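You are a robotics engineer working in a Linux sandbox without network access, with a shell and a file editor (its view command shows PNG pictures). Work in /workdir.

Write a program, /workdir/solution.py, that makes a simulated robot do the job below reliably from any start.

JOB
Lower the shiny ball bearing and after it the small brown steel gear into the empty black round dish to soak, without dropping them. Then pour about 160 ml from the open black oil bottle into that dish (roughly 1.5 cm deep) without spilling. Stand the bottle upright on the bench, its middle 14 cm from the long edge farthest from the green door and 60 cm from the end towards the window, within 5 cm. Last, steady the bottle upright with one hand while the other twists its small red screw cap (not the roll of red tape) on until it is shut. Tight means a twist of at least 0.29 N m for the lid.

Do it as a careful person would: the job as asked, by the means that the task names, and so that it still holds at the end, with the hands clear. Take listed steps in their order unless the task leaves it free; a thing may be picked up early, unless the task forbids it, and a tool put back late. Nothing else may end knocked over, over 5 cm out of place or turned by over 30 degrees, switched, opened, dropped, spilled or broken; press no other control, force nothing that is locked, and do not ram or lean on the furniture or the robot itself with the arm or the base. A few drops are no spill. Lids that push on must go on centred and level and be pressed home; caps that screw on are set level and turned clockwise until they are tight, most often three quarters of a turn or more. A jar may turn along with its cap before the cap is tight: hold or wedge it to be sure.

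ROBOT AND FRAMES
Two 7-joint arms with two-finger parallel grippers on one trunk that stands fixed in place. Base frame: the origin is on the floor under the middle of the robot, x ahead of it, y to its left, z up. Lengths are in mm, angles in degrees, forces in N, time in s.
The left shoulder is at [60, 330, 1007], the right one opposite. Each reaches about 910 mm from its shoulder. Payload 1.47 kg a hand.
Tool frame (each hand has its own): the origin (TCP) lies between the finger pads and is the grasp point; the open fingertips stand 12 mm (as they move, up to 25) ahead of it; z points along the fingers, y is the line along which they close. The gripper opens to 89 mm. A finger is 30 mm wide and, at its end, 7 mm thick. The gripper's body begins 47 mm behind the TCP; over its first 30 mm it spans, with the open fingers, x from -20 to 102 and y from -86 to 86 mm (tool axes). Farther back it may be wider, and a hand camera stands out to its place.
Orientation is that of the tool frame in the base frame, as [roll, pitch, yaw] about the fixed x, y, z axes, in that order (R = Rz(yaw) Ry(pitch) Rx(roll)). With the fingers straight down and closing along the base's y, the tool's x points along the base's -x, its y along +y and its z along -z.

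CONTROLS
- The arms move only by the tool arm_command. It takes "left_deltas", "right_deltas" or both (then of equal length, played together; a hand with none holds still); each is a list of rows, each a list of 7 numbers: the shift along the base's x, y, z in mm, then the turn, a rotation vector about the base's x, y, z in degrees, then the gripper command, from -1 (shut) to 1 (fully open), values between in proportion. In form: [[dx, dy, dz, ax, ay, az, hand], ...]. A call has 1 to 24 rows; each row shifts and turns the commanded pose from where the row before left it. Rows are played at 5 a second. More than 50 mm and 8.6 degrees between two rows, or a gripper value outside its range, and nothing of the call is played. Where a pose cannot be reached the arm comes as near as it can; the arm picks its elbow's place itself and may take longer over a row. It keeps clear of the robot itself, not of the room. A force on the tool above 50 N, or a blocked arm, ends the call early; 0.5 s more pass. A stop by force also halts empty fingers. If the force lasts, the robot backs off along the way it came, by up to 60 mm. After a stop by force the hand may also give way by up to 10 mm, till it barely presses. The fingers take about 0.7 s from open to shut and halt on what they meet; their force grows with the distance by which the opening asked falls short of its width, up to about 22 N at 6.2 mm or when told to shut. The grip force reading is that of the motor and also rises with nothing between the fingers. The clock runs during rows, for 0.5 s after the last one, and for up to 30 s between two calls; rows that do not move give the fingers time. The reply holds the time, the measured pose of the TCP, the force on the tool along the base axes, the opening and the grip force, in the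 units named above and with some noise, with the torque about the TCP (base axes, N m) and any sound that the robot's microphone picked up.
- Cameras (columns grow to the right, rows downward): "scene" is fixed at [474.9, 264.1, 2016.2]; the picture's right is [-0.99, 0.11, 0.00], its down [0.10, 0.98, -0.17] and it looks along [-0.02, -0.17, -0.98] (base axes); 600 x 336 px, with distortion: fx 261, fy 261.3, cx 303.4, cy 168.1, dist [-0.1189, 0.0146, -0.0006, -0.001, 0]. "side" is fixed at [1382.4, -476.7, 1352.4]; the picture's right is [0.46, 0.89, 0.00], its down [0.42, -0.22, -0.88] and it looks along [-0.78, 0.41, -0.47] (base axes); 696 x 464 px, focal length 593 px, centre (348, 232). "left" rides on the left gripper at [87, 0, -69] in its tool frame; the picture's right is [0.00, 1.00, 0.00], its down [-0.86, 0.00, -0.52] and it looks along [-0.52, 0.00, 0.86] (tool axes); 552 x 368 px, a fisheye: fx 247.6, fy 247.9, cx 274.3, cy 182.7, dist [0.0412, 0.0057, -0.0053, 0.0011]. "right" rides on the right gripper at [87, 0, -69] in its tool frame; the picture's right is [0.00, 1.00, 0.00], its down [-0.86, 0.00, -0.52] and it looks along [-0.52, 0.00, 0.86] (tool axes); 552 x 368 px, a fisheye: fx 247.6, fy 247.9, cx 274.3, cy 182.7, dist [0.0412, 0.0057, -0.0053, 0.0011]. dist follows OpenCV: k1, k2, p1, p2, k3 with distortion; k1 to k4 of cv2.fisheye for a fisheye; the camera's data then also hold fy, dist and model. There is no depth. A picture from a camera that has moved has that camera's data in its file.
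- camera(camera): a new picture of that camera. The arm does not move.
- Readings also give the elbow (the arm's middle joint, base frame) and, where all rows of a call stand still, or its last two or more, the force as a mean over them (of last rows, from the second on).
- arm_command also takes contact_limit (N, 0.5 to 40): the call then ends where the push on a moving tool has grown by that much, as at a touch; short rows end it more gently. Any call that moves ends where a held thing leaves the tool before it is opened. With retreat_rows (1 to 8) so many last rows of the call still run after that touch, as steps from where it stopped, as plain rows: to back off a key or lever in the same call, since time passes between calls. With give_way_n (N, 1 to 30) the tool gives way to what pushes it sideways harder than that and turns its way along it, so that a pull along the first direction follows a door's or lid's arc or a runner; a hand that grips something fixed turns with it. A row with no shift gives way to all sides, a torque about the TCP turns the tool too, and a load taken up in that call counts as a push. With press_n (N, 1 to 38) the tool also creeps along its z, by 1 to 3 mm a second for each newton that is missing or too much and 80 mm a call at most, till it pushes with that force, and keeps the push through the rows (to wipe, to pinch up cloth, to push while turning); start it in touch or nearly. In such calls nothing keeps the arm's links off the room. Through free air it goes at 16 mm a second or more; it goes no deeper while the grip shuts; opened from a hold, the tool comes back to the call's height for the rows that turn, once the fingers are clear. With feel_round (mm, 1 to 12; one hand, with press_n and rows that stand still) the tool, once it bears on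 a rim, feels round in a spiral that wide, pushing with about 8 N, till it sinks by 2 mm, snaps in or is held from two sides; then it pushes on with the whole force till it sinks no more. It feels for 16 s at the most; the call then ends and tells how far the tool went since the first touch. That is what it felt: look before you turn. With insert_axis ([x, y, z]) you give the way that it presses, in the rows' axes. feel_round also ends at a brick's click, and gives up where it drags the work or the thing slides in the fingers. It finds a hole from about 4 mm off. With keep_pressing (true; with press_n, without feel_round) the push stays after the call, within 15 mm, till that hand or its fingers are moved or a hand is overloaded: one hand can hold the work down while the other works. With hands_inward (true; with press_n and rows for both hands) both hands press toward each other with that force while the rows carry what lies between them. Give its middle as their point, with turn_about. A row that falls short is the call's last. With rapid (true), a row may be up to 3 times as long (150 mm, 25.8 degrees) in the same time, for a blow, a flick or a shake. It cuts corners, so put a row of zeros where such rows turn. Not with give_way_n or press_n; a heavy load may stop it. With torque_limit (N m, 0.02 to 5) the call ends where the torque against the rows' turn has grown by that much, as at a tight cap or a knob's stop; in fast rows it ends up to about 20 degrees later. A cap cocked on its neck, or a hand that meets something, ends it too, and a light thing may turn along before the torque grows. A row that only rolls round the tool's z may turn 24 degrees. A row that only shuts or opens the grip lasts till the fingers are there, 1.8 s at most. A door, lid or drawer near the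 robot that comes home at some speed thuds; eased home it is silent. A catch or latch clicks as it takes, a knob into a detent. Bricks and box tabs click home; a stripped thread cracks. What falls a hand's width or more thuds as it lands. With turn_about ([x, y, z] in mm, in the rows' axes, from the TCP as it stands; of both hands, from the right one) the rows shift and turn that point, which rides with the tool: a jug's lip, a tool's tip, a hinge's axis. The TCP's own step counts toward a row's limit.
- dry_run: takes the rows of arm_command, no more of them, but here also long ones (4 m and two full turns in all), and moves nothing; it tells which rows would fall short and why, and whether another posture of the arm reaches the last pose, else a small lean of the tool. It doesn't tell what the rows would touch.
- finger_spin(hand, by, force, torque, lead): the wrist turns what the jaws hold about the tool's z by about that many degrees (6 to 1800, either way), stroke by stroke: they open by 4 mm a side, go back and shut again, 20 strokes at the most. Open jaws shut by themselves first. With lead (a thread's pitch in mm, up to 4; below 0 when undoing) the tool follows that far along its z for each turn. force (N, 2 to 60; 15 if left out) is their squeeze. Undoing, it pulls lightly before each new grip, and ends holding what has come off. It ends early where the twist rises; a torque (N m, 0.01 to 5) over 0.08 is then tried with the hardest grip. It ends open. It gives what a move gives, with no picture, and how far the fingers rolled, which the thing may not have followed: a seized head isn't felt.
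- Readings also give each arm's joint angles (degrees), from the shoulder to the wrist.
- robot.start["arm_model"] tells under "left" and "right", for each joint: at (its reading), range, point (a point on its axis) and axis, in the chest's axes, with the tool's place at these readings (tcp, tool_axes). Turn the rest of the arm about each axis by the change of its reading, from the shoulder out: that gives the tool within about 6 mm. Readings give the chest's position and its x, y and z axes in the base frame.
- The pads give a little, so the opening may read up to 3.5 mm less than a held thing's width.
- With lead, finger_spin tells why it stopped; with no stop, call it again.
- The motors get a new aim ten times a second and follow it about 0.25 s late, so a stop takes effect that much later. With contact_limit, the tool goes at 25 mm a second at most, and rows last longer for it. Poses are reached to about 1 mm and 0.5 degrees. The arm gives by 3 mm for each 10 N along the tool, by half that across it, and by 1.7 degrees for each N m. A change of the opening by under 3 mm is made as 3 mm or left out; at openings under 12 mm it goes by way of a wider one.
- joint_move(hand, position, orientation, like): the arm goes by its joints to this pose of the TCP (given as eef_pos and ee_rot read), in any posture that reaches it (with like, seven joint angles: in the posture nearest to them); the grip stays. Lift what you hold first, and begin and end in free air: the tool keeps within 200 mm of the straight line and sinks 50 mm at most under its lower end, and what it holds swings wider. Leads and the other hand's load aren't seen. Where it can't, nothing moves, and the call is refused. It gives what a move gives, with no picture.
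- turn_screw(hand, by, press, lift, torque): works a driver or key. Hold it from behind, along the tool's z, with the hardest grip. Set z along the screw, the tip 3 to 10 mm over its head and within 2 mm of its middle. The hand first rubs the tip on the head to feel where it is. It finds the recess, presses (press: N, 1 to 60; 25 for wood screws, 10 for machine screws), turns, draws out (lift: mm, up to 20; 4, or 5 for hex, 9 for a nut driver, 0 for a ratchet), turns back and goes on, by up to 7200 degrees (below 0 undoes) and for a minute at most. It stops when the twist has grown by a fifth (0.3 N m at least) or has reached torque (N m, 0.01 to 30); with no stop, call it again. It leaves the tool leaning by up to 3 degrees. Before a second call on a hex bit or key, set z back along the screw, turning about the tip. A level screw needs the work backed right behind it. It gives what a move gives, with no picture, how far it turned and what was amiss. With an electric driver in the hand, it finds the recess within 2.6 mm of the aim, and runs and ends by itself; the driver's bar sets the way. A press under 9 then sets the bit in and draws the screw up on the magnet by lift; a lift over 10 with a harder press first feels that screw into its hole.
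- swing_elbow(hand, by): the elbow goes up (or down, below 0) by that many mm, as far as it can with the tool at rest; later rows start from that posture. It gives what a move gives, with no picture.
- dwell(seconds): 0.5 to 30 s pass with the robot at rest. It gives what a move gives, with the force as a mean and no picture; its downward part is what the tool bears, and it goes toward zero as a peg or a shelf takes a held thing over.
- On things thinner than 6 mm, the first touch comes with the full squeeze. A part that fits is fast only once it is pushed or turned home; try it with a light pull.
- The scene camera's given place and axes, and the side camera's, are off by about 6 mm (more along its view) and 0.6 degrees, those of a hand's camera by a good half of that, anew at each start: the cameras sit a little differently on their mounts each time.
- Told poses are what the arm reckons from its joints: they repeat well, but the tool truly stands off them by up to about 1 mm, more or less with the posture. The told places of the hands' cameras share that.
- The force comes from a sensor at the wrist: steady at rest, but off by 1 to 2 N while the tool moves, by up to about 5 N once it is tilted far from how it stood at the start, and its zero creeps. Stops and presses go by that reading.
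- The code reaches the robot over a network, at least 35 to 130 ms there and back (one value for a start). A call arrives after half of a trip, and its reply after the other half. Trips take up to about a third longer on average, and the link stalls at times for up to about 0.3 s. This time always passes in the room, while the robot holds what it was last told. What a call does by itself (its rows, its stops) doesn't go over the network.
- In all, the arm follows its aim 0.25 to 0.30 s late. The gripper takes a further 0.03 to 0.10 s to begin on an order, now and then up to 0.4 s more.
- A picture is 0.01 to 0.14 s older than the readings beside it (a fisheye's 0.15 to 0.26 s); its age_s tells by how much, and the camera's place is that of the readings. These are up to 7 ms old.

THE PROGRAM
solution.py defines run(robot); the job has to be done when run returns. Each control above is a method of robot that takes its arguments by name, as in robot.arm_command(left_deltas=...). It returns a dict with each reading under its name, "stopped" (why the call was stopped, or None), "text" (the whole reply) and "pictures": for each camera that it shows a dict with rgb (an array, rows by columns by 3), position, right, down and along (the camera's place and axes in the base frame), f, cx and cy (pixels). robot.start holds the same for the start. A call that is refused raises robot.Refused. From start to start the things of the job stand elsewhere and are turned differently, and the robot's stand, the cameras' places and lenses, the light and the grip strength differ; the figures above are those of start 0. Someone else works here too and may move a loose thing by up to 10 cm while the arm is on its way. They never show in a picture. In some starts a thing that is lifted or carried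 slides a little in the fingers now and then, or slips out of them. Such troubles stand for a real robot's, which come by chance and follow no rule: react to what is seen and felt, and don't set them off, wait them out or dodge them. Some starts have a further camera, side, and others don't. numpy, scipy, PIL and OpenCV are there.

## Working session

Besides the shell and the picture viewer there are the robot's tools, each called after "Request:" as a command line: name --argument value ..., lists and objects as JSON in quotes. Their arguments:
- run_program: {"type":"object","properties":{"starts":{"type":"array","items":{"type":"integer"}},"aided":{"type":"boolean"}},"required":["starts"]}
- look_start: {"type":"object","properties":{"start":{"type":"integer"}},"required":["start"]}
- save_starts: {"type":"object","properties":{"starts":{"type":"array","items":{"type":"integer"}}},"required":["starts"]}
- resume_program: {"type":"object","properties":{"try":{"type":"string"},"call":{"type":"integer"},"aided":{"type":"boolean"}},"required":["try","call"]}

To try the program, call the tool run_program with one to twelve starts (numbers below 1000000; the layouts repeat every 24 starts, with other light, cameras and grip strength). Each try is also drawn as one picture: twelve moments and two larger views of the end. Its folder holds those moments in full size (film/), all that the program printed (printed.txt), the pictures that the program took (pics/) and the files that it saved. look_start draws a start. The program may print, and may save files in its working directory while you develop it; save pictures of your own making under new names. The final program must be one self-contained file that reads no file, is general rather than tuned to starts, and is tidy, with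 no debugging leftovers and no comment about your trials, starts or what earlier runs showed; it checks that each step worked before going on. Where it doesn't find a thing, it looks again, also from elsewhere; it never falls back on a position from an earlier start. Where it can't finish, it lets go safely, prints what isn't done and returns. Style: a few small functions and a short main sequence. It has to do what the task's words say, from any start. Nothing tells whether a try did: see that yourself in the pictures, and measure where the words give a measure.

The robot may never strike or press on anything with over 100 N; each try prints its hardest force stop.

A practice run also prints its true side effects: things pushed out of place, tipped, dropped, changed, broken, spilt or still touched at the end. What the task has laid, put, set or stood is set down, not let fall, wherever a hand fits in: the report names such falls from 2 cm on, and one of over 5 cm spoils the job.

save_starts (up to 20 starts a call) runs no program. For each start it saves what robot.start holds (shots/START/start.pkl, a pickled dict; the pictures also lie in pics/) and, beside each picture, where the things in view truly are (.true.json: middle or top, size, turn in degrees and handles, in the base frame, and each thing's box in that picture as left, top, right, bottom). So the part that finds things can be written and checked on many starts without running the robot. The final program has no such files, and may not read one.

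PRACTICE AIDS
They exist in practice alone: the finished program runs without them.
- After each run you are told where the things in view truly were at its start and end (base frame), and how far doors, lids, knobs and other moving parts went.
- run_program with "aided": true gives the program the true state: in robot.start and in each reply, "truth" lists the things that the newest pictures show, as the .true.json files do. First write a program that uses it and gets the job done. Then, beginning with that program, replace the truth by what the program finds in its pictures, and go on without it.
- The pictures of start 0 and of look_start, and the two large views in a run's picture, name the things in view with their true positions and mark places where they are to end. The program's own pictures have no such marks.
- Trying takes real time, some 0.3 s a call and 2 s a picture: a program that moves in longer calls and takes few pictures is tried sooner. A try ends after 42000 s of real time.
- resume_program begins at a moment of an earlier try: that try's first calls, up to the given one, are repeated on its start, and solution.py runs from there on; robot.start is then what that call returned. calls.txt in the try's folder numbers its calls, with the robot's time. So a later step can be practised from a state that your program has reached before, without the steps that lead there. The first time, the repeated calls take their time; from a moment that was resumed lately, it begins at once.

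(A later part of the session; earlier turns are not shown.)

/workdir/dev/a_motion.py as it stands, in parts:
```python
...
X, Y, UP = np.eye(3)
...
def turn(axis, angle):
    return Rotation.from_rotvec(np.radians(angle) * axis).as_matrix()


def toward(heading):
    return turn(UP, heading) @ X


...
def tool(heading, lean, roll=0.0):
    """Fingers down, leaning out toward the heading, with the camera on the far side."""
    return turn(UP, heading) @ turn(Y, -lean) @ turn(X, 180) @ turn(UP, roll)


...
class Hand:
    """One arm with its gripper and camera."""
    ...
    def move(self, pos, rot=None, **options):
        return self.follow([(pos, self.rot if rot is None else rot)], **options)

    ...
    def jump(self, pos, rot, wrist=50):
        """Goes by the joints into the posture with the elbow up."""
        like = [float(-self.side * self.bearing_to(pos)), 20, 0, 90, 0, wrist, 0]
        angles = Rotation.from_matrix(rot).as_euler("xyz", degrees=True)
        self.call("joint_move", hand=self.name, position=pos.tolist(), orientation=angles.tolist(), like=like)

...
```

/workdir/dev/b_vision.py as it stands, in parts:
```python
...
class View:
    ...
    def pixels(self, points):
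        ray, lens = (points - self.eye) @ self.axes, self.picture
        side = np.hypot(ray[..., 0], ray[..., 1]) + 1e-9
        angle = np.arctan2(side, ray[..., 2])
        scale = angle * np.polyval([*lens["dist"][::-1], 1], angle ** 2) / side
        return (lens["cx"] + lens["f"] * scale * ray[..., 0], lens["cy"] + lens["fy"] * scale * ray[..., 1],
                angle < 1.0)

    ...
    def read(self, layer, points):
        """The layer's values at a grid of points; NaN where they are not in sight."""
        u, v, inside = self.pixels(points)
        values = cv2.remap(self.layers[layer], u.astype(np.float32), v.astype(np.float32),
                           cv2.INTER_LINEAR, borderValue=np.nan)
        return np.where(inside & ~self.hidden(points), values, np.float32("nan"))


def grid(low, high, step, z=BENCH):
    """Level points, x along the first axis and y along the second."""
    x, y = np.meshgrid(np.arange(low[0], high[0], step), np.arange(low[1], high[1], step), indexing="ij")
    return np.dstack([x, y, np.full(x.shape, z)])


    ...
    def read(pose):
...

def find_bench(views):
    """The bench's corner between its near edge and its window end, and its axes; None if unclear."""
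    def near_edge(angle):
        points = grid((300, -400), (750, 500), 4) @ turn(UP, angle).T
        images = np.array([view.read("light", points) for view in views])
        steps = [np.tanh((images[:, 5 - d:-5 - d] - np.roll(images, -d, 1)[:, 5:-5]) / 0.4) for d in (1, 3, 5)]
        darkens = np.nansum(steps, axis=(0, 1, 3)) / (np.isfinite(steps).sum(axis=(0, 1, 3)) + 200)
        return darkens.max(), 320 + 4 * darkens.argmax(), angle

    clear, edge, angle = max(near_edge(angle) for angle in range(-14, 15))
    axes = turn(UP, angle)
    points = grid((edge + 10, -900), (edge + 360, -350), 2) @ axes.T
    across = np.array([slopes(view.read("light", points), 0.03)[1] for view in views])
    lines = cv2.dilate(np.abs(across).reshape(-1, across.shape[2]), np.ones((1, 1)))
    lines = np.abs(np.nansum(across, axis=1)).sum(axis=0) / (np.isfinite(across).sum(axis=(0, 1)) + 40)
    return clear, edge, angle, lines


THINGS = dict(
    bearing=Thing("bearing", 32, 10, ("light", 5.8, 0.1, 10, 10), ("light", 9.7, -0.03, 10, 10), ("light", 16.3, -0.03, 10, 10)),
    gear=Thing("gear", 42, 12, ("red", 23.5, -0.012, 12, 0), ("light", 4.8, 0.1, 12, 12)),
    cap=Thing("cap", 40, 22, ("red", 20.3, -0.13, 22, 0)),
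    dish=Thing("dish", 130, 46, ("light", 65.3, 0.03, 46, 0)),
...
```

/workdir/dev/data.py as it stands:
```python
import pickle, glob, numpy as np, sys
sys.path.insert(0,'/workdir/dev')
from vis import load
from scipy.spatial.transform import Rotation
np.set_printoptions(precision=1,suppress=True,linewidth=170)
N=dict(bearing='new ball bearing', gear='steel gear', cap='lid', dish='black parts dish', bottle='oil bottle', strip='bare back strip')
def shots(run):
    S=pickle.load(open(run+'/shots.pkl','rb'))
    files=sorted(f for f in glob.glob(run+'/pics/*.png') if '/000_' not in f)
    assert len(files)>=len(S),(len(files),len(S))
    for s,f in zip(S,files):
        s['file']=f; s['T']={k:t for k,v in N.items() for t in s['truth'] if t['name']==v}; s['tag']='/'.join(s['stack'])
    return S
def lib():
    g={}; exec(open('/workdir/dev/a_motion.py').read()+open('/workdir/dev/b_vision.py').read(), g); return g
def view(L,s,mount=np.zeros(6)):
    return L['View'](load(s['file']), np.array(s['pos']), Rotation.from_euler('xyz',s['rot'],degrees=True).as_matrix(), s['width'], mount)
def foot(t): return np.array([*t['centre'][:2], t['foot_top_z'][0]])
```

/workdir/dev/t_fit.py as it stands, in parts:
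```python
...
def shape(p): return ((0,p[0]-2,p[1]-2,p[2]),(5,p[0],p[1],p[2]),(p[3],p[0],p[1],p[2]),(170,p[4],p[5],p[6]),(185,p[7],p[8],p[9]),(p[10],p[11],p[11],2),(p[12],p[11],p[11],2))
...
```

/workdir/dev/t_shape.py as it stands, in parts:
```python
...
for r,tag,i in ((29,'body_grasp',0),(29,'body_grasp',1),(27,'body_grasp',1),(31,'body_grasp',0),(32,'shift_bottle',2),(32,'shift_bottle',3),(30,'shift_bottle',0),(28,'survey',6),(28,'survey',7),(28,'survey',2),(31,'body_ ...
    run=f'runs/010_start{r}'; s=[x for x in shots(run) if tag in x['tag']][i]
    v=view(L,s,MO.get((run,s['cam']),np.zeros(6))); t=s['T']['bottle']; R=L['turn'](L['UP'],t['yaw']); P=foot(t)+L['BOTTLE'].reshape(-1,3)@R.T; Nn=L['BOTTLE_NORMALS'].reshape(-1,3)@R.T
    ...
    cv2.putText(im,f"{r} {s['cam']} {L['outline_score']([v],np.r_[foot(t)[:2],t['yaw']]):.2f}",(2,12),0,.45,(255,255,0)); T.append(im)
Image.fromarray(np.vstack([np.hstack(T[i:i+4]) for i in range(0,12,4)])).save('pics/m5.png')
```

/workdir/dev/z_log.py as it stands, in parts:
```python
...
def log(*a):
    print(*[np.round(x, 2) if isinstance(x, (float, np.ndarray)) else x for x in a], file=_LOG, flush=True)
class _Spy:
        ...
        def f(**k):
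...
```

```bash
cd /workdir && python3 - <<'E'
s=open('dev/b_vision.py').read()
a=s.index('def find_bench'); b=s.index('THINGS = dict')
s=s[:a]+'''def edge_profile(views, points):
    """For each view and each row of a grid, how much of the row is a sharp step from light to dark."""
    images = np.array([view.read("light", points) for view in views])
    step = np.minimum(*[np.roll(images, d, axis=1) - np.roll(images, -d, axis=1) for d in (1, 4)])
    return np.nansum(np.clip(step / 0.15, 0, 1), axis=2)[:, 4:-4] / points.shape[1]


def find_bench(views):
    """The bench's corner between its near edge and its window end, and its axes; None if unclear."""
    strip = grid((300, -450), (750, 550), 3)
    profiles = {angle: edge_profile(views, strip @ turn(UP, angle).T) for angle in np.arange(-15, 15.5, 0.5)}
    angle = max(profiles, key=lambda a: profiles[a].max(axis=1).sum())
    near = cv2.blur(profiles[angle], (5, 1)).sum(axis=0)
    edge, axes = strip[4 + near.argmax(), 0, 0], turn(UP, angle)
    strip = grid((edge, -900), (edge + 400, -350), 3).transpose(1, 0, 2)
    lines = edge_profile(views, strip @ axes.T)
    return near, edge, angle, cv2.dilate(lines, np.ones((1, 5))).sum(axis=0)


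'''+s[b:]
open('dev/b_vision.py','w').write(s)
E
cat > dev/t_bench.py <<'E'
import sys,os,warnings,time; sys.path.insert(0,'dev'); warnings.simplefilter('ignore')
from data import *
L=lib(); RUNS=sorted(glob.glob('runs/010_*'))+['runs/009_start14']; T=[]
for run in RUNS:
    S=shots(run)[:8]; top=[s['T']['strip']['top'] for s in S if 'strip' in s['T']][0]; e,n=top[0]-130,top[1]-700
    V=[view(L,s) for s in S]; t0=time.process_time()
    c,edge,a,lines=L['find_bench'](V); y=-888+3*np.arange(len(lines))-n; x=312+3*np.arange(len(c))-e
    print(run[-2:],f'{c.max():.2f} other {c[abs(x)>25].max():.2f}',edge-e,a,'end true %.2f @%d'%(lines[abs(y)<20].max(),y[abs(y)<20][lines[abs(y)<20].argmax()]),'outer %.2f'%lines[y<-20].max(),'inner %.2f'%lines[y>20].max(),f'{time.process_time()-t0:.1f}s')
E
python3 dev/t_bench.py
```

```text
24 1.57 other 1.17 3.0 0.0 end true 2.05 @0 outer 0.48 inner 2.80 3.5s
25 2.07 other 1.04 2.0 -0.5 end true 2.04 @7 outer 0.49 inner 3.04 2.5s
26 2.00 other 0.97 1.0 0.0 end true 2.38 @-3 outer 0.52 inner 2.72 2.5s
27 1.88 other 1.07 1.0 0.0 end true 2.30 @6 outer 0.50 inner 2.80 2.7s
28 2.06 other 1.21 1.0 0.0 end true 2.55 @5 outer 0.44 inner 2.43 2.6s
29 1.90 other 0.99 4.0 0.0 end true 2.32 @10 outer 0.55 inner 3.20 2.7s
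30 2.00 other 1.33 6.0 0.5 end true 2.20 @-15 outer 1.49 inner 2.65 2.6s
31 1.94 other 1.10 1.0 0.0 end true 2.31 @-9 outer 0.73 inner 2.65 2.7s
32 1.47 other 0.99 0.0 -0.5 end true 2.29 @-4 outer 0.52 inner 2.15 2.5s
33 1.88 other 1.12 7.0 0.0 end true 2.46 @2 outer 0.55 inner 2.38 2.6s
37 2.08 other 0.94 4.0 0.0 end true 2.46 @-6 outer 0.54 inner 2.73 2.7s
46 2.07 other 1.00 -1.0 0.0 end true 2.55 @1 outer 0.44 inner 2.99 2.7s
14 1.96 other 1.14 2.0 0.0 end true 2.45 @0 outer 0.43 inner 2.49 2.7s
```

```bash
cd /workdir && python3 - <<'E'
s=open('dev/b_vision.py').read()
a=s.index('def edge_profile'); b=s.index('THINGS = dict')
s=s[:a]+'''def edge_profiles(views, points):
    """For each view and each row of a grid, how much of the row is a sharp step from light to dark."""
    images = np.array([view.read("light", points) for view in views])
    step = np.minimum(*[np.roll(images, d, axis=1) - np.roll(images, -d, axis=1) for d in (1, 4)])
    return np.nansum(np.clip(step / 0.15, 0, 1), axis=2)[:, 4:-4] / points.shape[1]


def outermost_edge(views, points):
    """The first row of a grid in which the light floor gives way to the bench."""
    strength = cv2.dilate(edge_profiles(views, points), np.ones((1, 5))).sum(axis=0)
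    rows = np.flatnonzero(strength > max(1.2, 0.45 * strength.max()))
    return 4 + int(rows[rows < rows[0] + 9].mean()) if len(rows) else None


def find_bench(views):
    """The corner between the bench's near edge and its window end, and the bench's axes."""
    along = grid((300, -450), (750, 550), 3)
    axes = max((turn(UP, angle) for angle in range(-15, 16)),
               key=lambda axes: edge_profiles(views, along @ axes.T).max(axis=1).sum())
    if row := outermost_edge(views, along @ axes.T):
        across = grid((along[row, 0, 0], -900), (along[row, 0, 0] + 400, -300), 3).swapaxes(0, 1)
        if row := outermost_edge(views, across @ axes.T):
            return axes @ across[row, 0], axes
    return None, None


'''+s[b:]
s=s.replace("20.3, -0.13,","20.3, -0.08,")
open('dev/b_vision.py','w').write(s)
E
cat > dev/t_bench.py <<'E'
import sys,os,warnings,time; sys.path.insert(0,'dev'); warnings.simplefilter('ignore')
from data import *
L=lib(); RUNS=sorted(glob.glob('runs/010_*'))+['runs/009_start14']; T=[]
for run in RUNS:
    S=shots(run)[:8]; top=[s['T']['strip']['top'] for s in S if 'strip' in s['T']][0]; e,n=top[0]-130,top[1]-700
    V=[view(L,s) for s in S]; t0=time.process_time()
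    c,A=L['find_bench'](V)
    print(run[-2:],c-(e,n,750),A[1,0].round(3),end='; ')
E
python3 dev/t_bench.py
cat > dev/t_surv.py <<'E'
import sys,os,warnings,time; sys.path.insert(0,'dev'); warnings.simplefilter('ignore')
from data import *
import cv2
L=lib(); RUNS=sorted(glob.glob('runs/010_*'))+['runs/009_start14']
for k in sys.argv[1:]:
    out={2:[],3:[],4:[]}; t0=time.process_time()
    for run in RUNS:
        S=shots(run)[:8]; top=[s['T']['strip']['top'] for s in S if 'strip' in s['T']][0]; e,n=top[0]-130,top[1]-700
        c=foot([s['T'][k] for s in S if k in s['T']][0]); step=3 if k=='dish' else 1.25
        G=L['grid']((e-70,n),(e+540,n+1150),step); w=2*int(7/step)+1
        A=np.sort([cv2.dilate(L['ring_map'](view(L,s),L['THINGS'][k],G,step),np.ones((w,w))) for s in S],0)
        for m in out:
            M=A[-m:].mean(0)
            d=L['gap'](G,c); f=np.where((d>30)&(G[...,0]>e)&(G[...,0]<e+(470 if k=='dish' else 400)),M,0); i=np.unravel_index(f.argmax(),f.shape)
            out[m].append(f'{M[d<10].max()*100:.0f}/{f[i]*100:.0f}'+(f'@{G[i][0]-e:.0f},{G[i][1]-n:.0f}' if m==2 else ''))
    for m in out: print(k,m,*out[m])
    print((time.process_time()-t0)/13)
E
python3 dev/t_surv.py bearing gear cap dish
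```

```text
24 [3. 6. 0.] 0.0; 25 [2. 4. 0.] 0.0; 26 [1. 0. 0.] 0.0; 27 [-89.   9.   0.] 0.0; 28 [1. 8. 0.] 0.0; 29 [ 4. 16.  0.] 0.0; 30 [ 6. -6.  0.] 0.0; 31 [-2. -9.  0.] 0.0; 32 [-3. -4.  0.] 0.0; 33 [-83.   2.   0.] 0.0; 37 [4. 0. 0.] 0.0; 46 [-1. -5.  0.] 0.0; 14 [-40.   3.   0.] 0.0; bearing 2 70/39@102,800 92/33@178,876 85/41@110,988 61/37@149,822 70/40@151,511 90/30@104,448 81/33@188,856 88/32@156,998 87/33@345,1120 88/35@190,648 83/42@238,704 88/33@399,845 81/32@396,758
bearing 3 63/35 90/29 84/35 59/30 68/32 89/29 79/30 87/30 79/30 86/31 72/34 87/32 79/29
bearing 4 56/33 90/28 81/30 57/27 67/29 87/29 75/29 85/29 72/28 84/28 65/28 74/29 76/28
2.550177983076923
gear 2 91/44@350,1128 92/40@362,1135 90/45@351,1122 91/43@352,1119 88/42@348,1120 90/44@351,1129 89/44@350,1106 91/43@351,1120 86/48@348,1120 91/47@359,1112 90/39@108,455 93/41@351,1119 91/43@356,1128
gear 3 90/40 91/32 89/37 91/39 87/37 89/32 87/41 87/35 85/44 91/39 89/38 92/33 89/38
gear 4 88/37 89/31 86/37 87/38 85/30 88/32 85/37 85/34 85/40 91/38 85/37 91/32 86/35
2.875210992307692
cap 2 74/43@112,478 81/35@109,479 79/44@109,479 75/44@101,480 76/30@350,1111 78/50@109,479 74/48@112,478 82/51@101,480 80/49@89,421 80/33@355,1112 79/28@112,478 81/34@99,480 79/25@128,438
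cap 3 72/38 79/29 78/36 74/35 73/27 75/40 74/41 81/43 77/38 79/30 78/24 79/27 78/22
cap 4 71/34 77/25 77/31 72/30 69/25 72/34 72/35 79/38 76/32 77/28 76/21 77/23 74/20
2.0384977994615383
dish 2 74/40@170,816 67/35@167,849 66/36@311,429 62/44@335,435 63/52@122,585 63/37@350,522 62/39@293,492 59/39@347,579 61/46@335,444 69/42@224,735 69/56@221,711 63/36@284,630 64/40@332,486
dish 3 70/37 64/33 63/33 60/41 61/48 60/32 59/34 56/32 58/40 67/36 66/46 57/31 60/33
dish 4 64/34 62/31 62/29 56/38 57/43 58/28 58/32 54/28 56/36 62/32 63/39 54/25 57/31
0.43996211907692384
```

```bash
cd /workdir && python3 - <<'E'
s=open('dev/b_vision.py').read()
a=s.index('def edge_profiles'); b=s.index('THINGS = dict')
s=s[:a]+'''def edge_profiles(views, points, contrast):
    """For each view and each row of a grid, how much of the row is a sharp step from light to dark."""
    images = np.array([view.read("light", points) for view in views])
    step = np.minimum(*[np.roll(images, d, axis=1) - np.roll(images, -d, axis=1) for d in (1, 4)])
    return np.nansum(np.clip(3 * step / contrast - 1, 0, 1), axis=2)[:, 4:-4] / points.shape[1]


def outermost_edge(views, points, contrast, share):
    """The first row of a grid in which the light floor gives way to the bench."""
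    strength = cv2.dilate(edge_profiles(views, points, contrast), np.ones((1, 5))).sum(axis=0)
    rows = np.flatnonzero(strength > max(0.7, share * strength.max()))
    DBG.append(strength)
    return 4 + int(rows[rows < rows[0] + 9].mean()) if len(rows) else None


def find_bench(views):
    """The corner between the bench's near edge and its window end, and the bench's axes."""
    along = grid((300, -450), (750, 550), 3)
    axes = max((turn(UP, angle) for angle in range(-15, 16)),
               key=lambda axes: edge_profiles(views, along @ axes.T, 0.4).max(axis=1).sum())
    if row := outermost_edge(views, along @ axes.T, 0.4, 0.8):
        across = grid((along[row, 0, 0], -900), (along[row, 0, 0] + 400, -300), 3).swapaxes(0, 1)
        if row := outermost_edge(views, across @ axes.T, 0.15, 0.45):
            return axes @ across[row, 0], axes
    return None, None
DBG=[]

'''+s[b:]
open('dev/b_vision.py','w').write(s)
E
cat >> dev/t_bench.py <<'E'
    a,b=L['DBG'][-2:]; x=312+3*np.arange(len(a))-e; y=-888+3*np.arange(len(b))-n
    print('near %.2f outer %.2f inner %.2f | end %.2f outer %.2f inner %.2f'%(a[abs(x)<25].max(),a[x<-25].max(),a[x>25].max(),b[abs(y)<25].max(),b[y<-25].max(),b[y>25].max()))
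E
python3 dev/t_bench.py
```

```text
24 [0. 6. 0.] 0.0; near 1.99 outer 0.32 inner 0.57 | end 2.05 outer 0.38 inner 2.88
25 [2. 4. 0.] 0.0; near 2.48 outer 0.50 inner 0.35 | end 2.09 outer 0.37 inner 3.12
26 [1. 0. 0.] 0.0; near 2.34 outer 0.34 inner 0.36 | end 2.38 outer 0.41 inner 2.82
27 [1. 9. 0.] 0.0; near 2.11 outer 0.30 inner 0.37 | end 2.34 outer 0.40 inner 2.90
28 [1. 8. 0.] 0.0; near 2.29 outer 0.29 inner 0.48 | end 2.60 outer 0.36 inner 2.56
29 [ 4. 16.  0.] 0.0; near 2.33 outer 0.38 inner 0.45 | end 2.35 outer 0.46 inner 3.25
30 [ 3. -6.  0.] 0.0; near 2.24 outer 0.24 inner 0.68 | end 2.23 outer 0.32 inner 2.78
31 [ 1. -9.  0.] 0.0; near 2.35 outer 0.45 inner 0.55 | end 2.30 outer 0.45 inner 2.76
32 [ 0. -4.  0.] 0.0; near 1.73 outer 0.50 inner 0.50 | end 2.30 outer 0.45 inner 2.27
33 [7. 2. 0.] 0.0; near 2.28 outer 0.60 inner 0.45 | end 2.47 outer 0.49 inner 2.50
37 [1. 0. 0.] 0.0; near 2.40 outer 0.33 inner 0.35 | end 2.47 outer 0.45 inner 2.82
46 [-1. -5.  0.] 0.0; near 2.50 outer 0.42 inner 0.26 | end 2.58 outer 0.35 inner 3.09
14 [2. 3. 0.] 0.0; near 2.11 outer 0.52 inner 0.38 | end 2.48 outer 0.36 inner 2.59
```

```bash
cd /workdir && python3 - <<'E'
s=open('dev/b_vision.py').read()
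s=s.replace("def outermost_edge(views, points, contrast, share):","def outermost_edge(views, points, contrast):").replace("strength > max(0.7, share * strength.max()))\n    DBG.append(strength)","strength > 1.1)").replace(", 0.4, 0.8):",", 0.4):").replace(", 0.15, 0.45):",", 0.15):").replace("DBG=[]\n","\n")
open('dev/b_vision.py','w').write(s)
E
grep -n -E "TILT|WEIGHT|^W |tilt_bottle" runs/010_start27/log.txt | cut -c1-150 | sed -e 's/pour_oil\///' | awk '{ if ($2 ~ /^rt/) print $1,$2,$3; else print }' | tr '\n' '|' | cut -c1-4500; echo; tail -3 runs/010_start27/log.txt | cut -c1-60;  cat dev/e4.py | sed -n 1,12p
```

```text
91:W [610.1  92.6 869.8] [-2.52  2.36 -2.43]|93:W [609.5  92.5 862.3] [-2.38  2.14 -2.3 ]|94:W [609.5  92.5 862.2] [-2.38  2.14 -2.31]|96:W [609.5  92.5 862.2] [-2.34  2.16  0.46]|97:W [609.5  92.5 862.3] [-2.32  2.17  0.43]|102:127 rt466 t173|105:131 rt483 t179|106:TILT 60 -2.33 180.4 [-2.32  1.94 -2.33]|107:133 rt488 t182|108:TILT 70 -2.54 182.8 [-2.09  1.9  -2.54]|109:135 rt494 t184|110:TILT 78 -2.5 184.8 [-2.35  1.9  -2.5 ]|111:137 rt526 t186|112:TILT 84 -2.32 186.9 [-2.01  1.99 -2.32]|113:139 rt675 t188|114:TILT 88 -2.48 188.8 [-2.3   1.98 -2.48]|115:142 rt912 t191|116:TILT 91 [(-2.33, 191.7), (-2.48, 192.8), (-2.49, 193.8), (-2.47, 194.9)] [-2.32  1.97 -2.47]|117:147 rt1251 t196|118:TILT 94 [(-2.63, 196.8), (-2.52, 197.8), (-2.5, 198.8), (-2.42, 199.9)] [-2.5   1.98 -2.42]|119:152 rt1735 t201|120:TILT 97 [(-2.1, 201.9), (-1.93, 202.9), (-1.83, 204.0), (-1.75, 205.0)] [-2.6   1.96 -1.75]|122:159 rt2143 t207|123:TILT 100 [(-1.65, 208.0), (-1.53, 209.0), (-1.45, 210.1), (-1.38, 211.1)] [-2.37  1.84 -1.38]|124:164 rt2503 t212|125:TILT 103 [(-1.21, 213.0), (-1.1, 214.0), (-1.04, 215.1), (-1.02, 216.1)] [-2.44  1.87 -1.02]|126:169 rt2776 t217|127:TILT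 107 [(-0.87, 218.0), (-0.83, 219.0), (-0.78, 220.1), (-0.75, 221.1)] [-2.47  1.9  -0.75]|129:176 rt2988 t223|130:TILT 112 [(-0.75, 224.3), (-0.73, 225.3), (-0.7, 226.4), (-0.65, 227.4)] [-2.29  2.09 -0.65]|131:181 rt3045 t228|132:TILT 118 [(-0.61, 229.5), (-0.6, 230.5), (-0.59, 231.6), (-0.6, 232.7)] [-2.65  2.45 -0.6 ]|133:186 rt3128 t238|139:W [609.3  91.9 871.1] [-2.69  2.12 -0.47]|141:W [609.6  92.1 862.4] [-2.67  2.26 -0.29]|142:W [609.6  92.1 862.4] [-2.66  2.26 -0.29]|144:W [609.6  92.1 862.4] [-2.66  2.27  0.37]|145:W [609.6  92.1 862.4] [-2.66  2.24  0.38]|148:WEIGHT 2.77 0.66 2.11|

275 camera left cap_bottle/look [('earing', [869.0, -190.0, 
276 rt4076 t390 l cap_bottle/park p 530.7 4.1 1060.5 F 0.7 0
277 rt4081 t394 l cap_bottle/park/jump p 559.5 469.8 1079.6 
def side_grasp(b, h, B, yaw, z=100):
    c = V(*B['centre']); c[2]=750
    R = tool(yaw,75); u = rz(yaw)[:,0]
    g = c+V(0,0,z)-22*u
    b.jm(h, g-150*R[:,2]+V(0,0,230), tool(yaw,45)); b.show(h)
    b.move(h, g-90*R[:,2], R); b.look(h); b.show(h)
    B2 = b.truth('oil bottle'); print(B2)
    if np.linalg.norm(V(*B2['centre'])-B['centre'])>3: return side_grasp(b, h, B2, yaw, z)
    b.move(h, g, R, step=15, contact_limit=4)
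    return g, R
def cap_test(b, T, off):
    B = T['oil bottle']; yaw=(B['yaw']+90)%180-90
```

```bash
cd /workdir && cp solution.py dev/aided_build.py && cat > solution.py <<'E'
import numpy as np
def run(robot):
    f=open('log.txt','w')
    out=[]
    for i in range(16):
        robot.dwell(seconds=8); r=robot.dwell(seconds=1.5)
        out.append((r['time_s'], r['right_mean force'][2], r['left_mean force'][2]))
    print('creep',out,file=f)
    for kind,rows in (('z',[[0,0,1,0,0,0,1],[0,0,-1,0,0,0,1]]),('x',[[1,0,0,0,0,0,1],[-1,0,0,0,0,0,1]]),('one',None)):
        out=[]
        for i in range(16):
            rr=rows or [[(-1)**i*1.0,0,0,0,0,0,1]]
            r=robot.arm_command(right_deltas=rr+[[0,0,0,0,0,0,1]]*3)
            out.append((r['time_s'], r['right_mean force'][2]))
        print(kind,out,file=f)
E
```

```text
(no output)
```

Request:
run_program --starts '[0,1,4,6,7,10]'

```text
start 0: the program ran to its end; ended at 243 s after 80 calls; force stops 0; side effects: none; picture: runs/011_start0/film.png
truly, at the start (base frame, mm): new ball bearing middle [505.0, -246.0, 755.0], turned -34.0 degrees; black parts dish middle [785.0, -95.0, 773.0], turned 90.0 degrees; steel gear middle [612.0, -182.0, 756.0], turned 148.0 degrees; oil bottle middle [568.0, 215.0, 861.0], turned 136.0 degrees; bare back strip top [580.0, 100.0, 750.0], turned 90.0 degrees; lid middle [550.0, -150.0, 761.0], turned 90.0 degrees
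truly, at the end (base frame, mm): new ball bearing middle [505.0, -246.0, 755.0], turned -34.0 degrees; black parts dish middle [785.0, -95.0, 773.0], turned 90.0 degrees; steel gear middle [612.0, -182.0, 756.0], turned 148.0 degrees; oil bottle middle [568.0, 215.0, 861.0], turned 136.0 degrees; bare back strip top [580.0, 100.0, 750.0], turned 90.0 degrees; lid middle [550.0, -150.0, 761.0], turned 90.0 degrees

start 1: the program ran to its end; ended at 246 s after 80 calls; force stops 0; side effects: none; picture: runs/011_start1/film.png
truly, at the start (base frame, mm): new ball bearing middle [760.0, -168.0, 755.0], turned 108.0 degrees; black parts dish middle [883.0, -101.0, 773.0], turned 12.0 degrees; steel gear middle [748.0, -247.0, 756.0], turned -146.0 degrees; oil bottle middle [725.0, 293.0, 861.0], turned -68.0 degrees; bare back strip top [680.0, 150.0, 750.0], turned 90.0 degrees
truly, at the end (base frame, mm): new ball bearing middle [760.0, -168.0, 755.0], turned 108.0 degrees; black parts dish middle [883.0, -101.0, 773.0], turned 12.0 degrees; steel gear middle [748.0, -247.0, 756.0], turned -146.0 degrees; oil bottle middle [725.0, 293.0, 861.0], turned -68.0 degrees; bare back strip top [680.0, 150.0, 750.0], turned 90.0 degrees

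start 4: the program ran to its end; ended at 243 s after 80 calls; force stops 0; side effects: none; picture: runs/011_start4/film.png
truly, at the start (base frame, mm): new ball bearing middle [736.0, -257.0, 755.0], turned -86.0 degrees; black parts dish middle [858.0, -131.0, 773.0], turned -113.0 degrees; steel gear middle [672.0, -299.0, 756.0], turned -162.0 degrees; oil bottle middle [646.0, -51.0, 861.0], turned 114.0 degrees; bare back strip top [630.0, 50.0, 750.0], turned 90.0 degrees
truly, at the end (base frame, mm): new ball bearing middle [736.0, -257.0, 755.0], turned -86.0 degrees; black parts dish middle [858.0, -131.0, 773.0], turned -113.0 degrees; steel gear middle [672.0, -299.0, 756.0], turned -162.0 degrees; oil bottle middle [646.0, -51.0, 861.0], turned 114.0 degrees; bare back strip top [630.0, 50.0, 750.0], turned 90.0 degrees

start 6: the program ran to its end; ended at 243 s after 80 calls; force stops 0; side effects: none; picture: runs/011_start6/film.png
truly, at the start (base frame, mm): new ball bearing middle [547.0, 3.0, 755.0], turned -23.0 degrees; black parts dish middle [744.0, -140.0, 773.0], turned -165.0 degrees; steel gear middle [580.0, -260.0, 756.0], turned -67.0 degrees; oil bottle middle [606.0, 239.0, 861.0], turned -94.0 degrees; bare back strip top [580.0, 100.0, 750.0], turned 90.0 degrees
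truly, at the end (base frame, mm): new ball bearing middle [547.0, 3.0, 755.0], turned -23.0 degrees; black parts dish middle [744.0, -140.0, 773.0], turned -165.0 degrees; steel gear middle [580.0, -260.0, 756.0], turned -67.0 degrees; oil bottle middle [606.0, 239.0, 861.0], turned -94.0 degrees; bare back strip top [580.0, 100.0, 750.0], turned 90.0 degrees

start 7: the program ran to its end; ended at 244 s after 80 calls; force stops 0; side effects: none; picture: runs/011_start7/film.png
truly, at the start (base frame, mm): new ball bearing middle [584.0, -4.0, 755.0], turned 146.0 degrees; black parts dish middle [861.0, -48.0, 773.0], turned 179.0 degrees; steel gear middle [614.0, -311.0, 756.0], turned 56.0 degrees; oil bottle middle [656.0, 311.0, 861.0], turned 79.0 degrees; bare back strip top [630.0, 100.0, 750.0], turned 90.0 degrees; lid middle [600.0, -150.0, 761.0], turned 90.0 degrees
truly, at the end (base frame, mm): new ball bearing middle [584.0, -4.0, 755.0], turned 146.0 degrees; black parts dish middle [861.0, -48.0, 773.0], turned 179.0 degrees; steel gear middle [614.0, -311.0, 756.0], turned 56.0 degrees; oil bottle middle [656.0, 311.0, 861.0], turned 79.0 degrees; bare back strip top [630.0, 100.0, 750.0], turned 90.0 degrees; lid middle [600.0, -150.0, 761.0], turned 90.0 degrees

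start 10: the program ran to its end; ended at 243 s after 80 calls; force stops 0; side effects: none; picture: runs/011_start10/film.png
truly, at the start (base frame, mm): new ball bearing middle [630.0, -323.0, 755.0], turned -147.0 degrees; black parts dish middle [730.0, -192.0, 773.0], turned 71.0 degrees; steel gear middle [575.0, -62.0, 756.0], turned -125.0 degrees; oil bottle middle [663.0, 333.0, 861.0], turned -32.0 degrees; bare back strip top [580.0, 100.0, 750.0], turned 90.0 degrees; lid middle [550.0, -150.0, 761.0], turned 90.0 degrees
truly, at the end (base frame, mm): new ball bearing middle [630.0, -323.0, 755.0], turned -147.0 degrees; black parts dish middle [730.0, -192.0, 773.0], turned 71.0 degrees; steel gear middle [575.0, -62.0, 756.0], turned -125.0 degrees; oil bottle middle [663.0, 333.0, 861.0], turned -32.0 degrees; bare back strip top [580.0, 100.0, 750.0], turned 90.0 degrees; lid middle [550.0, -150.0, 761.0], turned 90.0 degrees
```

```bash
cd /workdir && python3 - <<'E'
import glob,numpy as np
np.set_printoptions(precision=2,suppress=True,linewidth=200)
for f in sorted(glob.glob('runs/011_*/log.txt')):
    print(f[9:-8])
    for l in open(f):
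        k,v=l.split(' ',1); v=np.array(eval(v))
        if k=='creep': print(' R',(v[:,1]*100).astype(int),'\n L',(v[:,2]*100).astype(int))
        else: print(' ',k,'mean %.2f sd %.2f ac %.2f dt %.1f'%(v[:,1].mean(),v[:,1].std(),np.corrcoef(v[1:,1],v[:-1,1])[0,1],v[1,0]-v[0,0]),end=';')
    print()
E
```

```text
start0
 R [ -8 -15  -9   2  -7 -16 -20 -17  -5   5   1   4  -2   1 -17 -17] 
 L [-2  6  5  6  4  6  6  7  9 14 17 19 22 22 15 11]
  z mean -0.08 sd 0.05 ac 0.80 dt 1.6;  x mean -0.21 sd 0.05 ac 0.91 dt 1.5;  one mean -0.37 sd 0.05 ac 0.54 dt 1.4;
start1
 R [-1  7  5  7  6  4  6  7  7  4  2 -1  6  8  9  8] 
 L [ -3  12   8   9  -2 -15 -16  -7   4   3   5   3  -3   3  -7   8]
  z mean 0.06 sd 0.02 ac 0.42 dt 1.6;  x mean 0.10 sd 0.02 ac 0.85 dt 1.6;  one mean 0.31 sd 0.05 ac 0.32 dt 1.4;
start10
 R [ 6  2  2  1  5  4  1  5  5  3  6 11 12 16 10 10] 
 L [ 7  5  7  8  0  0 -7 -1 -1  1 -2  8  9 13 16  8]
  z mean -0.13 sd 0.06 ac 0.86 dt 1.6;  x mean -0.21 sd 0.02 ac 0.38 dt 1.6;  one mean -0.05 sd 0.07 ac 0.95 dt 1.4;
start4
 R [ -1  -4  -9  -7 -10 -26 -23 -23 -18 -11  -5  -5 -10 -17 -25 -28] 
 L [14 16 20 20 14 14  6  6  7 13 13 14 14 20 20 17]
  z mean -0.52 sd 0.03 ac 0.89 dt 1.5;  x mean -0.67 sd 0.03 ac 0.13 dt 1.6;  one mean -0.59 sd 0.13 ac 0.52 dt 1.4;
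start6
 R [ -1  -1  -1   6   5   0  -5 -10  -9  -5  -5   3  -7  -8  -8 -12] 
 L [ 0  5 11 10 12 18 20 23 15 17  8 13 18 12 12 13]
  z mean -0.14 sd 0.09 ac 0.47 dt 1.6;  x mean -0.09 sd 0.02 ac 0.73 dt 1.6;  one mean -0.09 sd 0.02 ac 0.70 dt 1.4;
start7
 R [  0   3   3  -1   1   2   2   1   1  -3  -3  -7 -10 -13 -10  -6] 
 L [  4   4   0 -10  -8  -9  -9  -1 -10  -2 -10 -11  -6  -9  -5  -2]
  z mean -0.10 sd 0.03 ac 0.22 dt 1.6;  x mean -0.14 sd 0.01 ac 0.49 dt 1.6;  one mean -0.20 sd 0.08 ac 0.07 dt 1.4;
```

```bash
cd /workdir && cat dev/a_motion.py > solution.py && cat >> solution.py <<'E'

def run(robot):
    f=open('log.txt','w'); h=Hand(robot,'right')
    heading=35; tip=turn(np.cross(UP,toward(heading+65)),90)
    h.jump(np.array([650.,-250,1060]), tool(heading,75), wrist=-30)
    h.move(np.array([720.,-250,1000]), tip@tool(heading,75))
    ax=np.cross(UP,toward(heading+65)); Z=np.zeros(6)
    def go(rows):
        h.rows(list(rows)+[Z]*3); return round(float(h.read('mean force')[2]),2)
    def tilt(a,n): return [np.r_[0,0,1.9*a/n,ax*a/n]]*n
    for name,rows in (('z3',[np.r_[0,0,3,0,0,0],np.r_[0,0,-3,0,0,0]]),('z10',[np.r_[0,0,10,0,0,0],np.r_[0,0,-10,0,0,0]]),
                      ('z10slow',[np.r_[0,0,1,0,0,0]]*10+[np.r_[0,0,-1,0,0,0]]*10),('t1',tilt(1,1)+tilt(-1,1)),('t3',tilt(3,1)+tilt(-3,1)),
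                      ('t3slow',tilt(3,10)+tilt(-3,10)),('t20',tilt(20,4)+tilt(-20,4))):
        print(name,[go(rows) for i in range(12)],file=f,flush=True)
    for rep in range(2):
        print('up1',[go(tilt(1,1)) for i in range(20)],file=f); print('back',[go(tilt(-20,4))],file=f)
    for rep in range(2):
        print('up1slow',[go(tilt(1,4)) for i in range(20)],file=f); print('back',[go(tilt(-20,4))],file=f,flush=True)
E
```

```text
(no output)
```

Request:
run_program --starts '[0,6,7,10]'

```text
start 0: the program ran to its end; ended at 387 s after 170 calls; force stops 0; side effects: none; picture: runs/012_start0/film.png
truly, at the start (base frame, mm): new ball bearing middle [505.0, -246.0, 755.0], turned -34.0 degrees; black parts dish middle [785.0, -95.0, 773.0], turned 90.0 degrees; steel gear middle [612.0, -182.0, 756.0], turned 148.0 degrees; oil bottle middle [568.0, 215.0, 861.0], turned 136.0 degrees; bare back strip top [580.0, 100.0, 750.0], turned 90.0 degrees; lid middle [550.0, -150.0, 761.0], turned 90.0 degrees
truly, at the end (base frame, mm): new ball bearing middle [505.0, -246.0, 755.0], turned -34.0 degrees; black parts dish middle [785.0, -95.0, 773.0], turned 90.0 degrees; steel gear middle [612.0, -182.0, 756.0], turned 148.0 degrees; oil bottle middle [568.0, 215.0, 861.0], turned 136.0 degrees; bare back strip top [580.0, 100.0, 750.0], turned 90.0 degrees; lid middle [550.0, -150.0, 761.0], turned 90.0 degrees; red sleeving packet middle [984.0, -137.0, 755.0]; stepped coil former middle [1087.0, -298.0, 817.0], turned 90.0 degrees; cream outlet pipe middle [1089.0, -191.0, 781.0], turned 113.0 degrees; 10 mm black nut middle [992.0, -25.0, 752.0], turned -178.0 degrees; ceiling fan housing middle [1015.0, -482.0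, 779.0], turned 100.0 degrees; small blue screwdriver middle [1007.0, -54.0, 754.0], turned -101.0 degrees; ring spanner middle [1077.0, -141.0, 754.0], turned -115.0 degrees

start 6: the program ran to its end; ended at 386 s after 170 calls; force stops 0; side effects: none; picture: runs/012_start6/film.png
truly, at the start (base frame, mm): new ball bearing middle [547.0, 3.0, 755.0], turned -23.0 degrees; black parts dish middle [744.0, -140.0, 773.0], turned -165.0 degrees; steel gear middle [580.0, -260.0, 756.0], turned -67.0 degrees; oil bottle middle [606.0, 239.0, 861.0], turned -94.0 degrees; bare back strip top [580.0, 100.0, 750.0], turned 90.0 degrees
truly, at the end (base frame, mm): new ball bearing middle [547.0, 3.0, 755.0], turned -23.0 degrees; black parts dish middle [744.0, -140.0, 773.0], turned -165.0 degrees; steel gear middle [580.0, -260.0, 756.0], turned -67.0 degrees; oil bottle middle [606.0, 239.0, 861.0], turned -94.0 degrees; bare back strip top [580.0, 100.0, 750.0], turned 90.0 degrees; lid middle [550.0, -150.0, 761.0], turned 90.0 degrees; red sleeving packet middle [984.0, -137.0, 755.0]; stepped coil former middle [1087.0, -298.0, 817.0], turned 90.0 degrees; cream outlet pipe middle [1089.0, -191.0, 781.0], turned 113.0 degrees; 10 mm black nut middle [992.0, -25.0, 752.0], turned -178.0 degrees; ceiling fan housing middle [1015.0, -482.0, 779.0], turned 100.0 degrees; small blue screwdriver middle [1007.0, -54.0, 754.0], turned -101.0 degrees; ring spanner middle [1077.0, -141.0, 754.0], turned -115.0 degrees

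start 7: the program ran to its end; ended at 388 s after 170 calls; force stops 0; side effects: none; picture: runs/012_start7/film.png
truly, at the start (base frame, mm): new ball bearing middle [584.0, -4.0, 755.0], turned 146.0 degrees; black parts dish middle [861.0, -48.0, 773.0], turned 179.0 degrees; steel gear middle [614.0, -311.0, 756.0], turned 56.0 degrees; oil bottle middle [656.0, 311.0, 861.0], turned 79.0 degrees; bare back strip top [630.0, 100.0, 750.0], turned 90.0 degrees; lid middle [600.0, -150.0, 761.0], turned 90.0 degrees
truly, at the end (base frame, mm): new ball bearing middle [584.0, -4.0, 755.0], turned 146.0 degrees; black parts dish middle [861.0, -48.0, 773.0], turned 179.0 degrees; steel gear middle [614.0, -311.0, 756.0], turned 56.0 degrees; oil bottle middle [656.0, 311.0, 861.0], turned 79.0 degrees; bare back strip top [630.0, 100.0, 750.0], turned 90.0 degrees; lid middle [600.0, -150.0, 761.0], turned 90.0 degrees; red sleeving packet middle [1034.0, -137.0, 755.0]

start 10: the program ran to its end; ended at 385 s after 170 calls; force stops 0; side effects: none; picture: runs/012_start10/film.png
truly, at the start (base frame, mm): new ball bearing middle [630.0, -323.0, 755.0], turned -147.0 degrees; black parts dish middle [730.0, -192.0, 773.0], turned 71.0 degrees; steel gear middle [575.0, -62.0, 756.0], turned -125.0 degrees; oil bottle middle [663.0, 333.0, 861.0], turned -32.0 degrees; bare back strip top [580.0, 100.0, 750.0], turned 90.0 degrees; lid middle [550.0, -150.0, 761.0], turned 90.0 degrees
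truly, at the end (base frame, mm): new ball bearing middle [630.0, -323.0, 755.0], turned -147.0 degrees; black parts dish middle [730.0, -192.0, 773.0], turned 71.0 degrees; steel gear middle [575.0, -62.0, 756.0], turned -125.0 degrees; oil bottle middle [663.0, 333.0, 861.0], turned -32.0 degrees; bare back strip top [580.0, 100.0, 750.0], turned 90.0 degrees; lid middle [550.0, -150.0, 761.0], turned 90.0 degrees; red sleeving packet middle [984.0, -137.0, 755.0]; stepped coil former middle [1087.0, -298.0, 817.0], turned 90.0 degrees; cream outlet pipe middle [1089.0, -191.0, 781.0], turned 113.0 degrees; 10 mm black nut middle [992.0, -25.0, 752.0], turned -178.0 degrees; ceiling fan housing middle [1015.0, -482.0, 779.0], turned 100.0 degrees; small blue screwdriver middle [1007.0, -54.0, 754.0], turned -101.0 degrees; ring spanner middle [1077.0, -141.0, 754.0], turned -115.0 degrees
```

```bash
cd /workdir && python3 - <<'E'
import glob,numpy as np
np.set_printoptions(precision=2,suppress=True,linewidth=200)
for f in sorted(glob.glob('runs/012_*/log.txt')):
    print(f[9:-8])
    for l in open(f):
        k,v=l.split(' ',1); v=np.array(eval(v))
        if k.startswith('up') or k=='back': print(' ',k,*(v*100).round().astype(int),end='\n' if k=='back' else '')
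        else: print(' ',k,'m %.2f sd %.2f dsd %.2f'%(v.mean(),v.std(),np.diff(v).std()),end='\n' if k=='t20' else ';')
E
```

```text
start0
  z3 m -0.23 sd 0.05 dsd 0.06;  z10 m -0.18 sd 0.07 dsd 0.08;  z10slow m -0.19 sd 0.10 dsd 0.11;  t1 m -0.05 sd 0.05 dsd 0.05;  t3 m -0.24 sd 0.05 dsd 0.07;  t3slow m -0.27 sd 0.09 dsd 0.12;  t20 m -0.63 sd 0.08 dsd 0.14
  up1 -61 -47 -63 -41 -53 -68 -62 -53 -50 -51 -47 -53 -59 -61 -45 -43 -64 -64 -65 -55  back -50
  up1 -56 -47 -37 -50 -54 -37 -48 -44 -39 -45 -43 -51 -44 -46 -42 -54 -58 -54 -36 -61  back -65
  up1slow -57 -64 -74 -66 -61 -47 -43 -58 -64 -67 -59 -57 -59 -58 -72 -74 -60 -68 -65 -75  back -76
  up1slow -55 -68 -65 -68 -71 -72 -82 -71 -77 -81 -73 -82 -77 -71 -73 -75 -63 -70 -65 -70  back -84
start10
  z3 m 0.01 sd 0.08 dsd 0.10;  z10 m -0.06 sd 0.07 dsd 0.11;  z10slow m 0.01 sd 0.05 dsd 0.08;  t1 m -0.04 sd 0.06 dsd 0.07;  t3 m 0.06 sd 0.05 dsd 0.06;  t3slow m 0.02 sd 0.08 dsd 0.12;  t20 m -0.13 sd 0.08 dsd 0.11
  up1 11 -15 2 -5 1 6 0 6 1 7 9 -6 -9 -14 -13 -15 -15 -11 -15 -13  back -22
  up1 -8 -4 1 -20 -13 -13 -9 -18 -5 -10 -12 -21 -8 -7 -6 -4 -12 -1 -27 -15  back -25
  up1slow -27 -29 -26 -13 -18 -32 -25 -19 -22 -18 -30 -5 -10 -10 -29 -33 -13 -17 -1 -7  back -15
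  up1slow -21 -21 -10 -17 -13 -8 -14 -12 -26 -16 -13 -21 -14 -23 -7 -21 -1 -6 -15 -11  back -16
start6
  z3 m 0.02 sd 0.11 dsd 0.15;  z10 m 0.02 sd 0.06 dsd 0.10;  z10slow m 0.01 sd 0.11 dsd 0.12;  t1 m -0.02 sd 0.08 dsd 0.11;  t3 m -0.10 sd 0.10 dsd 0.15;  t3slow m -0.04 sd 0.06 dsd 0.09;  t20 m -0.09 sd 0.07 dsd 0.08
  up1 -15 -11 -1 5 -18 -9 -2 -9 7 -12 8 5 -17 17 7 7 5 -9 2 -4  back -20
  up1 3 -2 -11 0 2 11 -1 6 1 -3 -4 2 15 15 -2 13 -3 10 10 8  back -10
  up1slow 16 5 6 8 0 9 -13 -9 0 -5 2 -14 0 -3 9 8 9 -2 -13 12  back -5
  up1slow -6 18 8 -6 -6 -3 18 7 -2 -7 -2 -1 -4 -19 -7 10 8 -3 -2 -1  back 7
start7
  z3 m -1.23 sd 0.09 dsd 0.15;  z10 m -1.29 sd 0.12 dsd 0.19;  z10slow m -1.25 sd 0.16 dsd 0.27;  t1 m -1.43 sd 0.17 dsd 0.23;  t3 m -1.47 sd 0.13 dsd 0.14;  t3slow m -1.41 sd 0.11 dsd 0.15;  t20 m -1.52 sd 0.14 dsd 0.19
  up1 -158 -170 -154 -170 -148 -156 -173 -135 -147 -163 -173 -167 -160 -171 -142 -152 -170 -189 -162 -177  back -175
  up1 -148 -161 -172 -162 -181 -133 -174 -162 -180 -146 -157 -159 -154 -179 -156 -158 -179 -163 -164 -172  back -170
  up1slow -169 -161 -152 -166 -180 -163 -174 -164 -149 -153 -181 -168 -168 -168 -159 -166 -147 -165 -144 -156  back -173
  up1slow -151 -170 -173 -161 -175 -174 -191 -169 -174 -169 -173 -186 -191 -184 -186 -163 -187 -183 -177 -193  back -169
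```

```bash
cd /workdir && python3 - <<'E'
import glob,numpy as np,re
np.set_printoptions(precision=2,suppress=True,linewidth=200)
for f in sorted(glob.glob('runs/010_*/log.txt')+glob.glob('runs/009_*/log.txt')):
    W=[np.array([float(x) for x in re.findall(r'-?\d+\.?\d*',l)]) for l in open(f) if l.startswith('W ')]
    print(f[9:-8],*[f'{W[i+3][3:]-W[i+2][3:]} dz {W[i+3][2]-W[i+2][2]:.1f} | mv {W[i+1][3:]-W[i][3:]}  ' for i in range(0,len(W)-4,5)])
E
```

```text
start14
start24 [ 0.08 -0.02  2.74] dz -0.1 | mv [-0.1   0.05  0.26]   [0.02 0.02 0.71] dz 0.0 | mv [ 0.24  0.09 -0.01]  
start25
start26 [-0.02 -0.04  2.89] dz 0.0 | mv [ 0.02 -0.05  0.1 ]   [-0.14  0.04  2.98] dz -0.1 | mv [ 0.13 -0.09 -0.12]  
start27 [0.04 0.02 2.77] dz 0.0 | mv [ 0.14 -0.22  0.13]   [0.   0.01 0.66] dz 0.0 | mv [0.02 0.14 0.18]  
start28 [0.01 0.09 2.34] dz 0.0 | mv [-0.06  0.07  0.38]   [-0.03  0.02  2.48] dz 0.5 | mv [0.02 0.06 0.27]  
start29 [-0.05  0.01  3.07] dz 0.5 | mv [ 0.06 -0.3   0.36]   [0.11 0.08 3.04] dz 0.0 | mv [-0.04  0.04  0.24]  
start30 [ 0.21 -0.18  2.51] dz 0.0 | mv [-0.27 -0.04  0.1 ]   [-0.09 -0.15  2.64] dz 0.0 | mv [-0.06 -0.05  0.4 ]  
start31 [0.09 0.09 2.55] dz 0.0 | mv [-0.32 -0.08  0.19]   [-0.18  0.13  0.59] dz 0.0 | mv [-0.07 -0.18  0.15]  
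start32 [ 0.21 -0.11  2.52] dz 0.0 | mv [-0.06  0.04  0.05]   [ 0.01 -0.14  2.17] dz 0.5 | mv [0.09 0.19 0.3 ]  
start33 [0.27 0.   2.7 ] dz 0.0 | mv [-0.29  0.09  0.24]   [ 0.   -0.13  2.56] dz 0.6 | mv [0.   0.1  0.47]  
start37 [-0.1   0.22  2.73] dz 0.0 | mv [ 0.07 -0.33  0.17]   [-0.05  0.01  2.53] dz -0.1 | mv [ 0.08 -0.14  0.09]  
start46 [0.   0.42 2.67] dz -0.1 | mv [ 0.15 -0.06  0.02]   [-0.13  0.16  3.03] dz 0.0 | mv [ 0.19  0.06 -0.1 ]  
```

```bash
cd /workdir && cat > dev/t_oil.py <<'E'
import sys,os,warnings; sys.path.insert(0,'dev'); warnings.simplefilter('ignore')
from data import *
import cv2
from PIL import Image
L=lib(); T=[]
for r in (24,27,31):
    S=shots(f'runs/010_start{r}'); i=[i for i,s in enumerate(S) if 'watch' in s['tag']][-1]
    later=[s for s in S[i+3:] if 'dish' in s['T']]
    for s in S[i:i+3]+later[:1]:
        v=view(L,s); c=foot(s['T']['dish']); u,w,_=v.pixels(c+(0,0,25)); k=380/(190*248/np.linalg.norm(v.eye-c))
        im=(255*np.clip(v.picture['rgb']/160.,0,1)**.6).astype(np.uint8)
        im=cv2.warpAffine(im,np.array([[k,0,190-k*u],[0,k,190-k*w]]),(380,380),flags=cv2.INTER_CUBIC)
        cv2.putText(im,f"{r} {s['cam']} {s['tag'][-22:]} {np.linalg.norm(v.eye-c):.0f}",(2,12),0,.45,(255,255,0)); T.append(im)
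T+=[T[0]*0]*(12-len(T))
Image.fromarray(np.vstack([np.hstack(T[i:i+4]) for i in range(0,12,4)])).save('pics/m5.png')
E
python3 dev/t_oil.py
```

```text
(no output)
```

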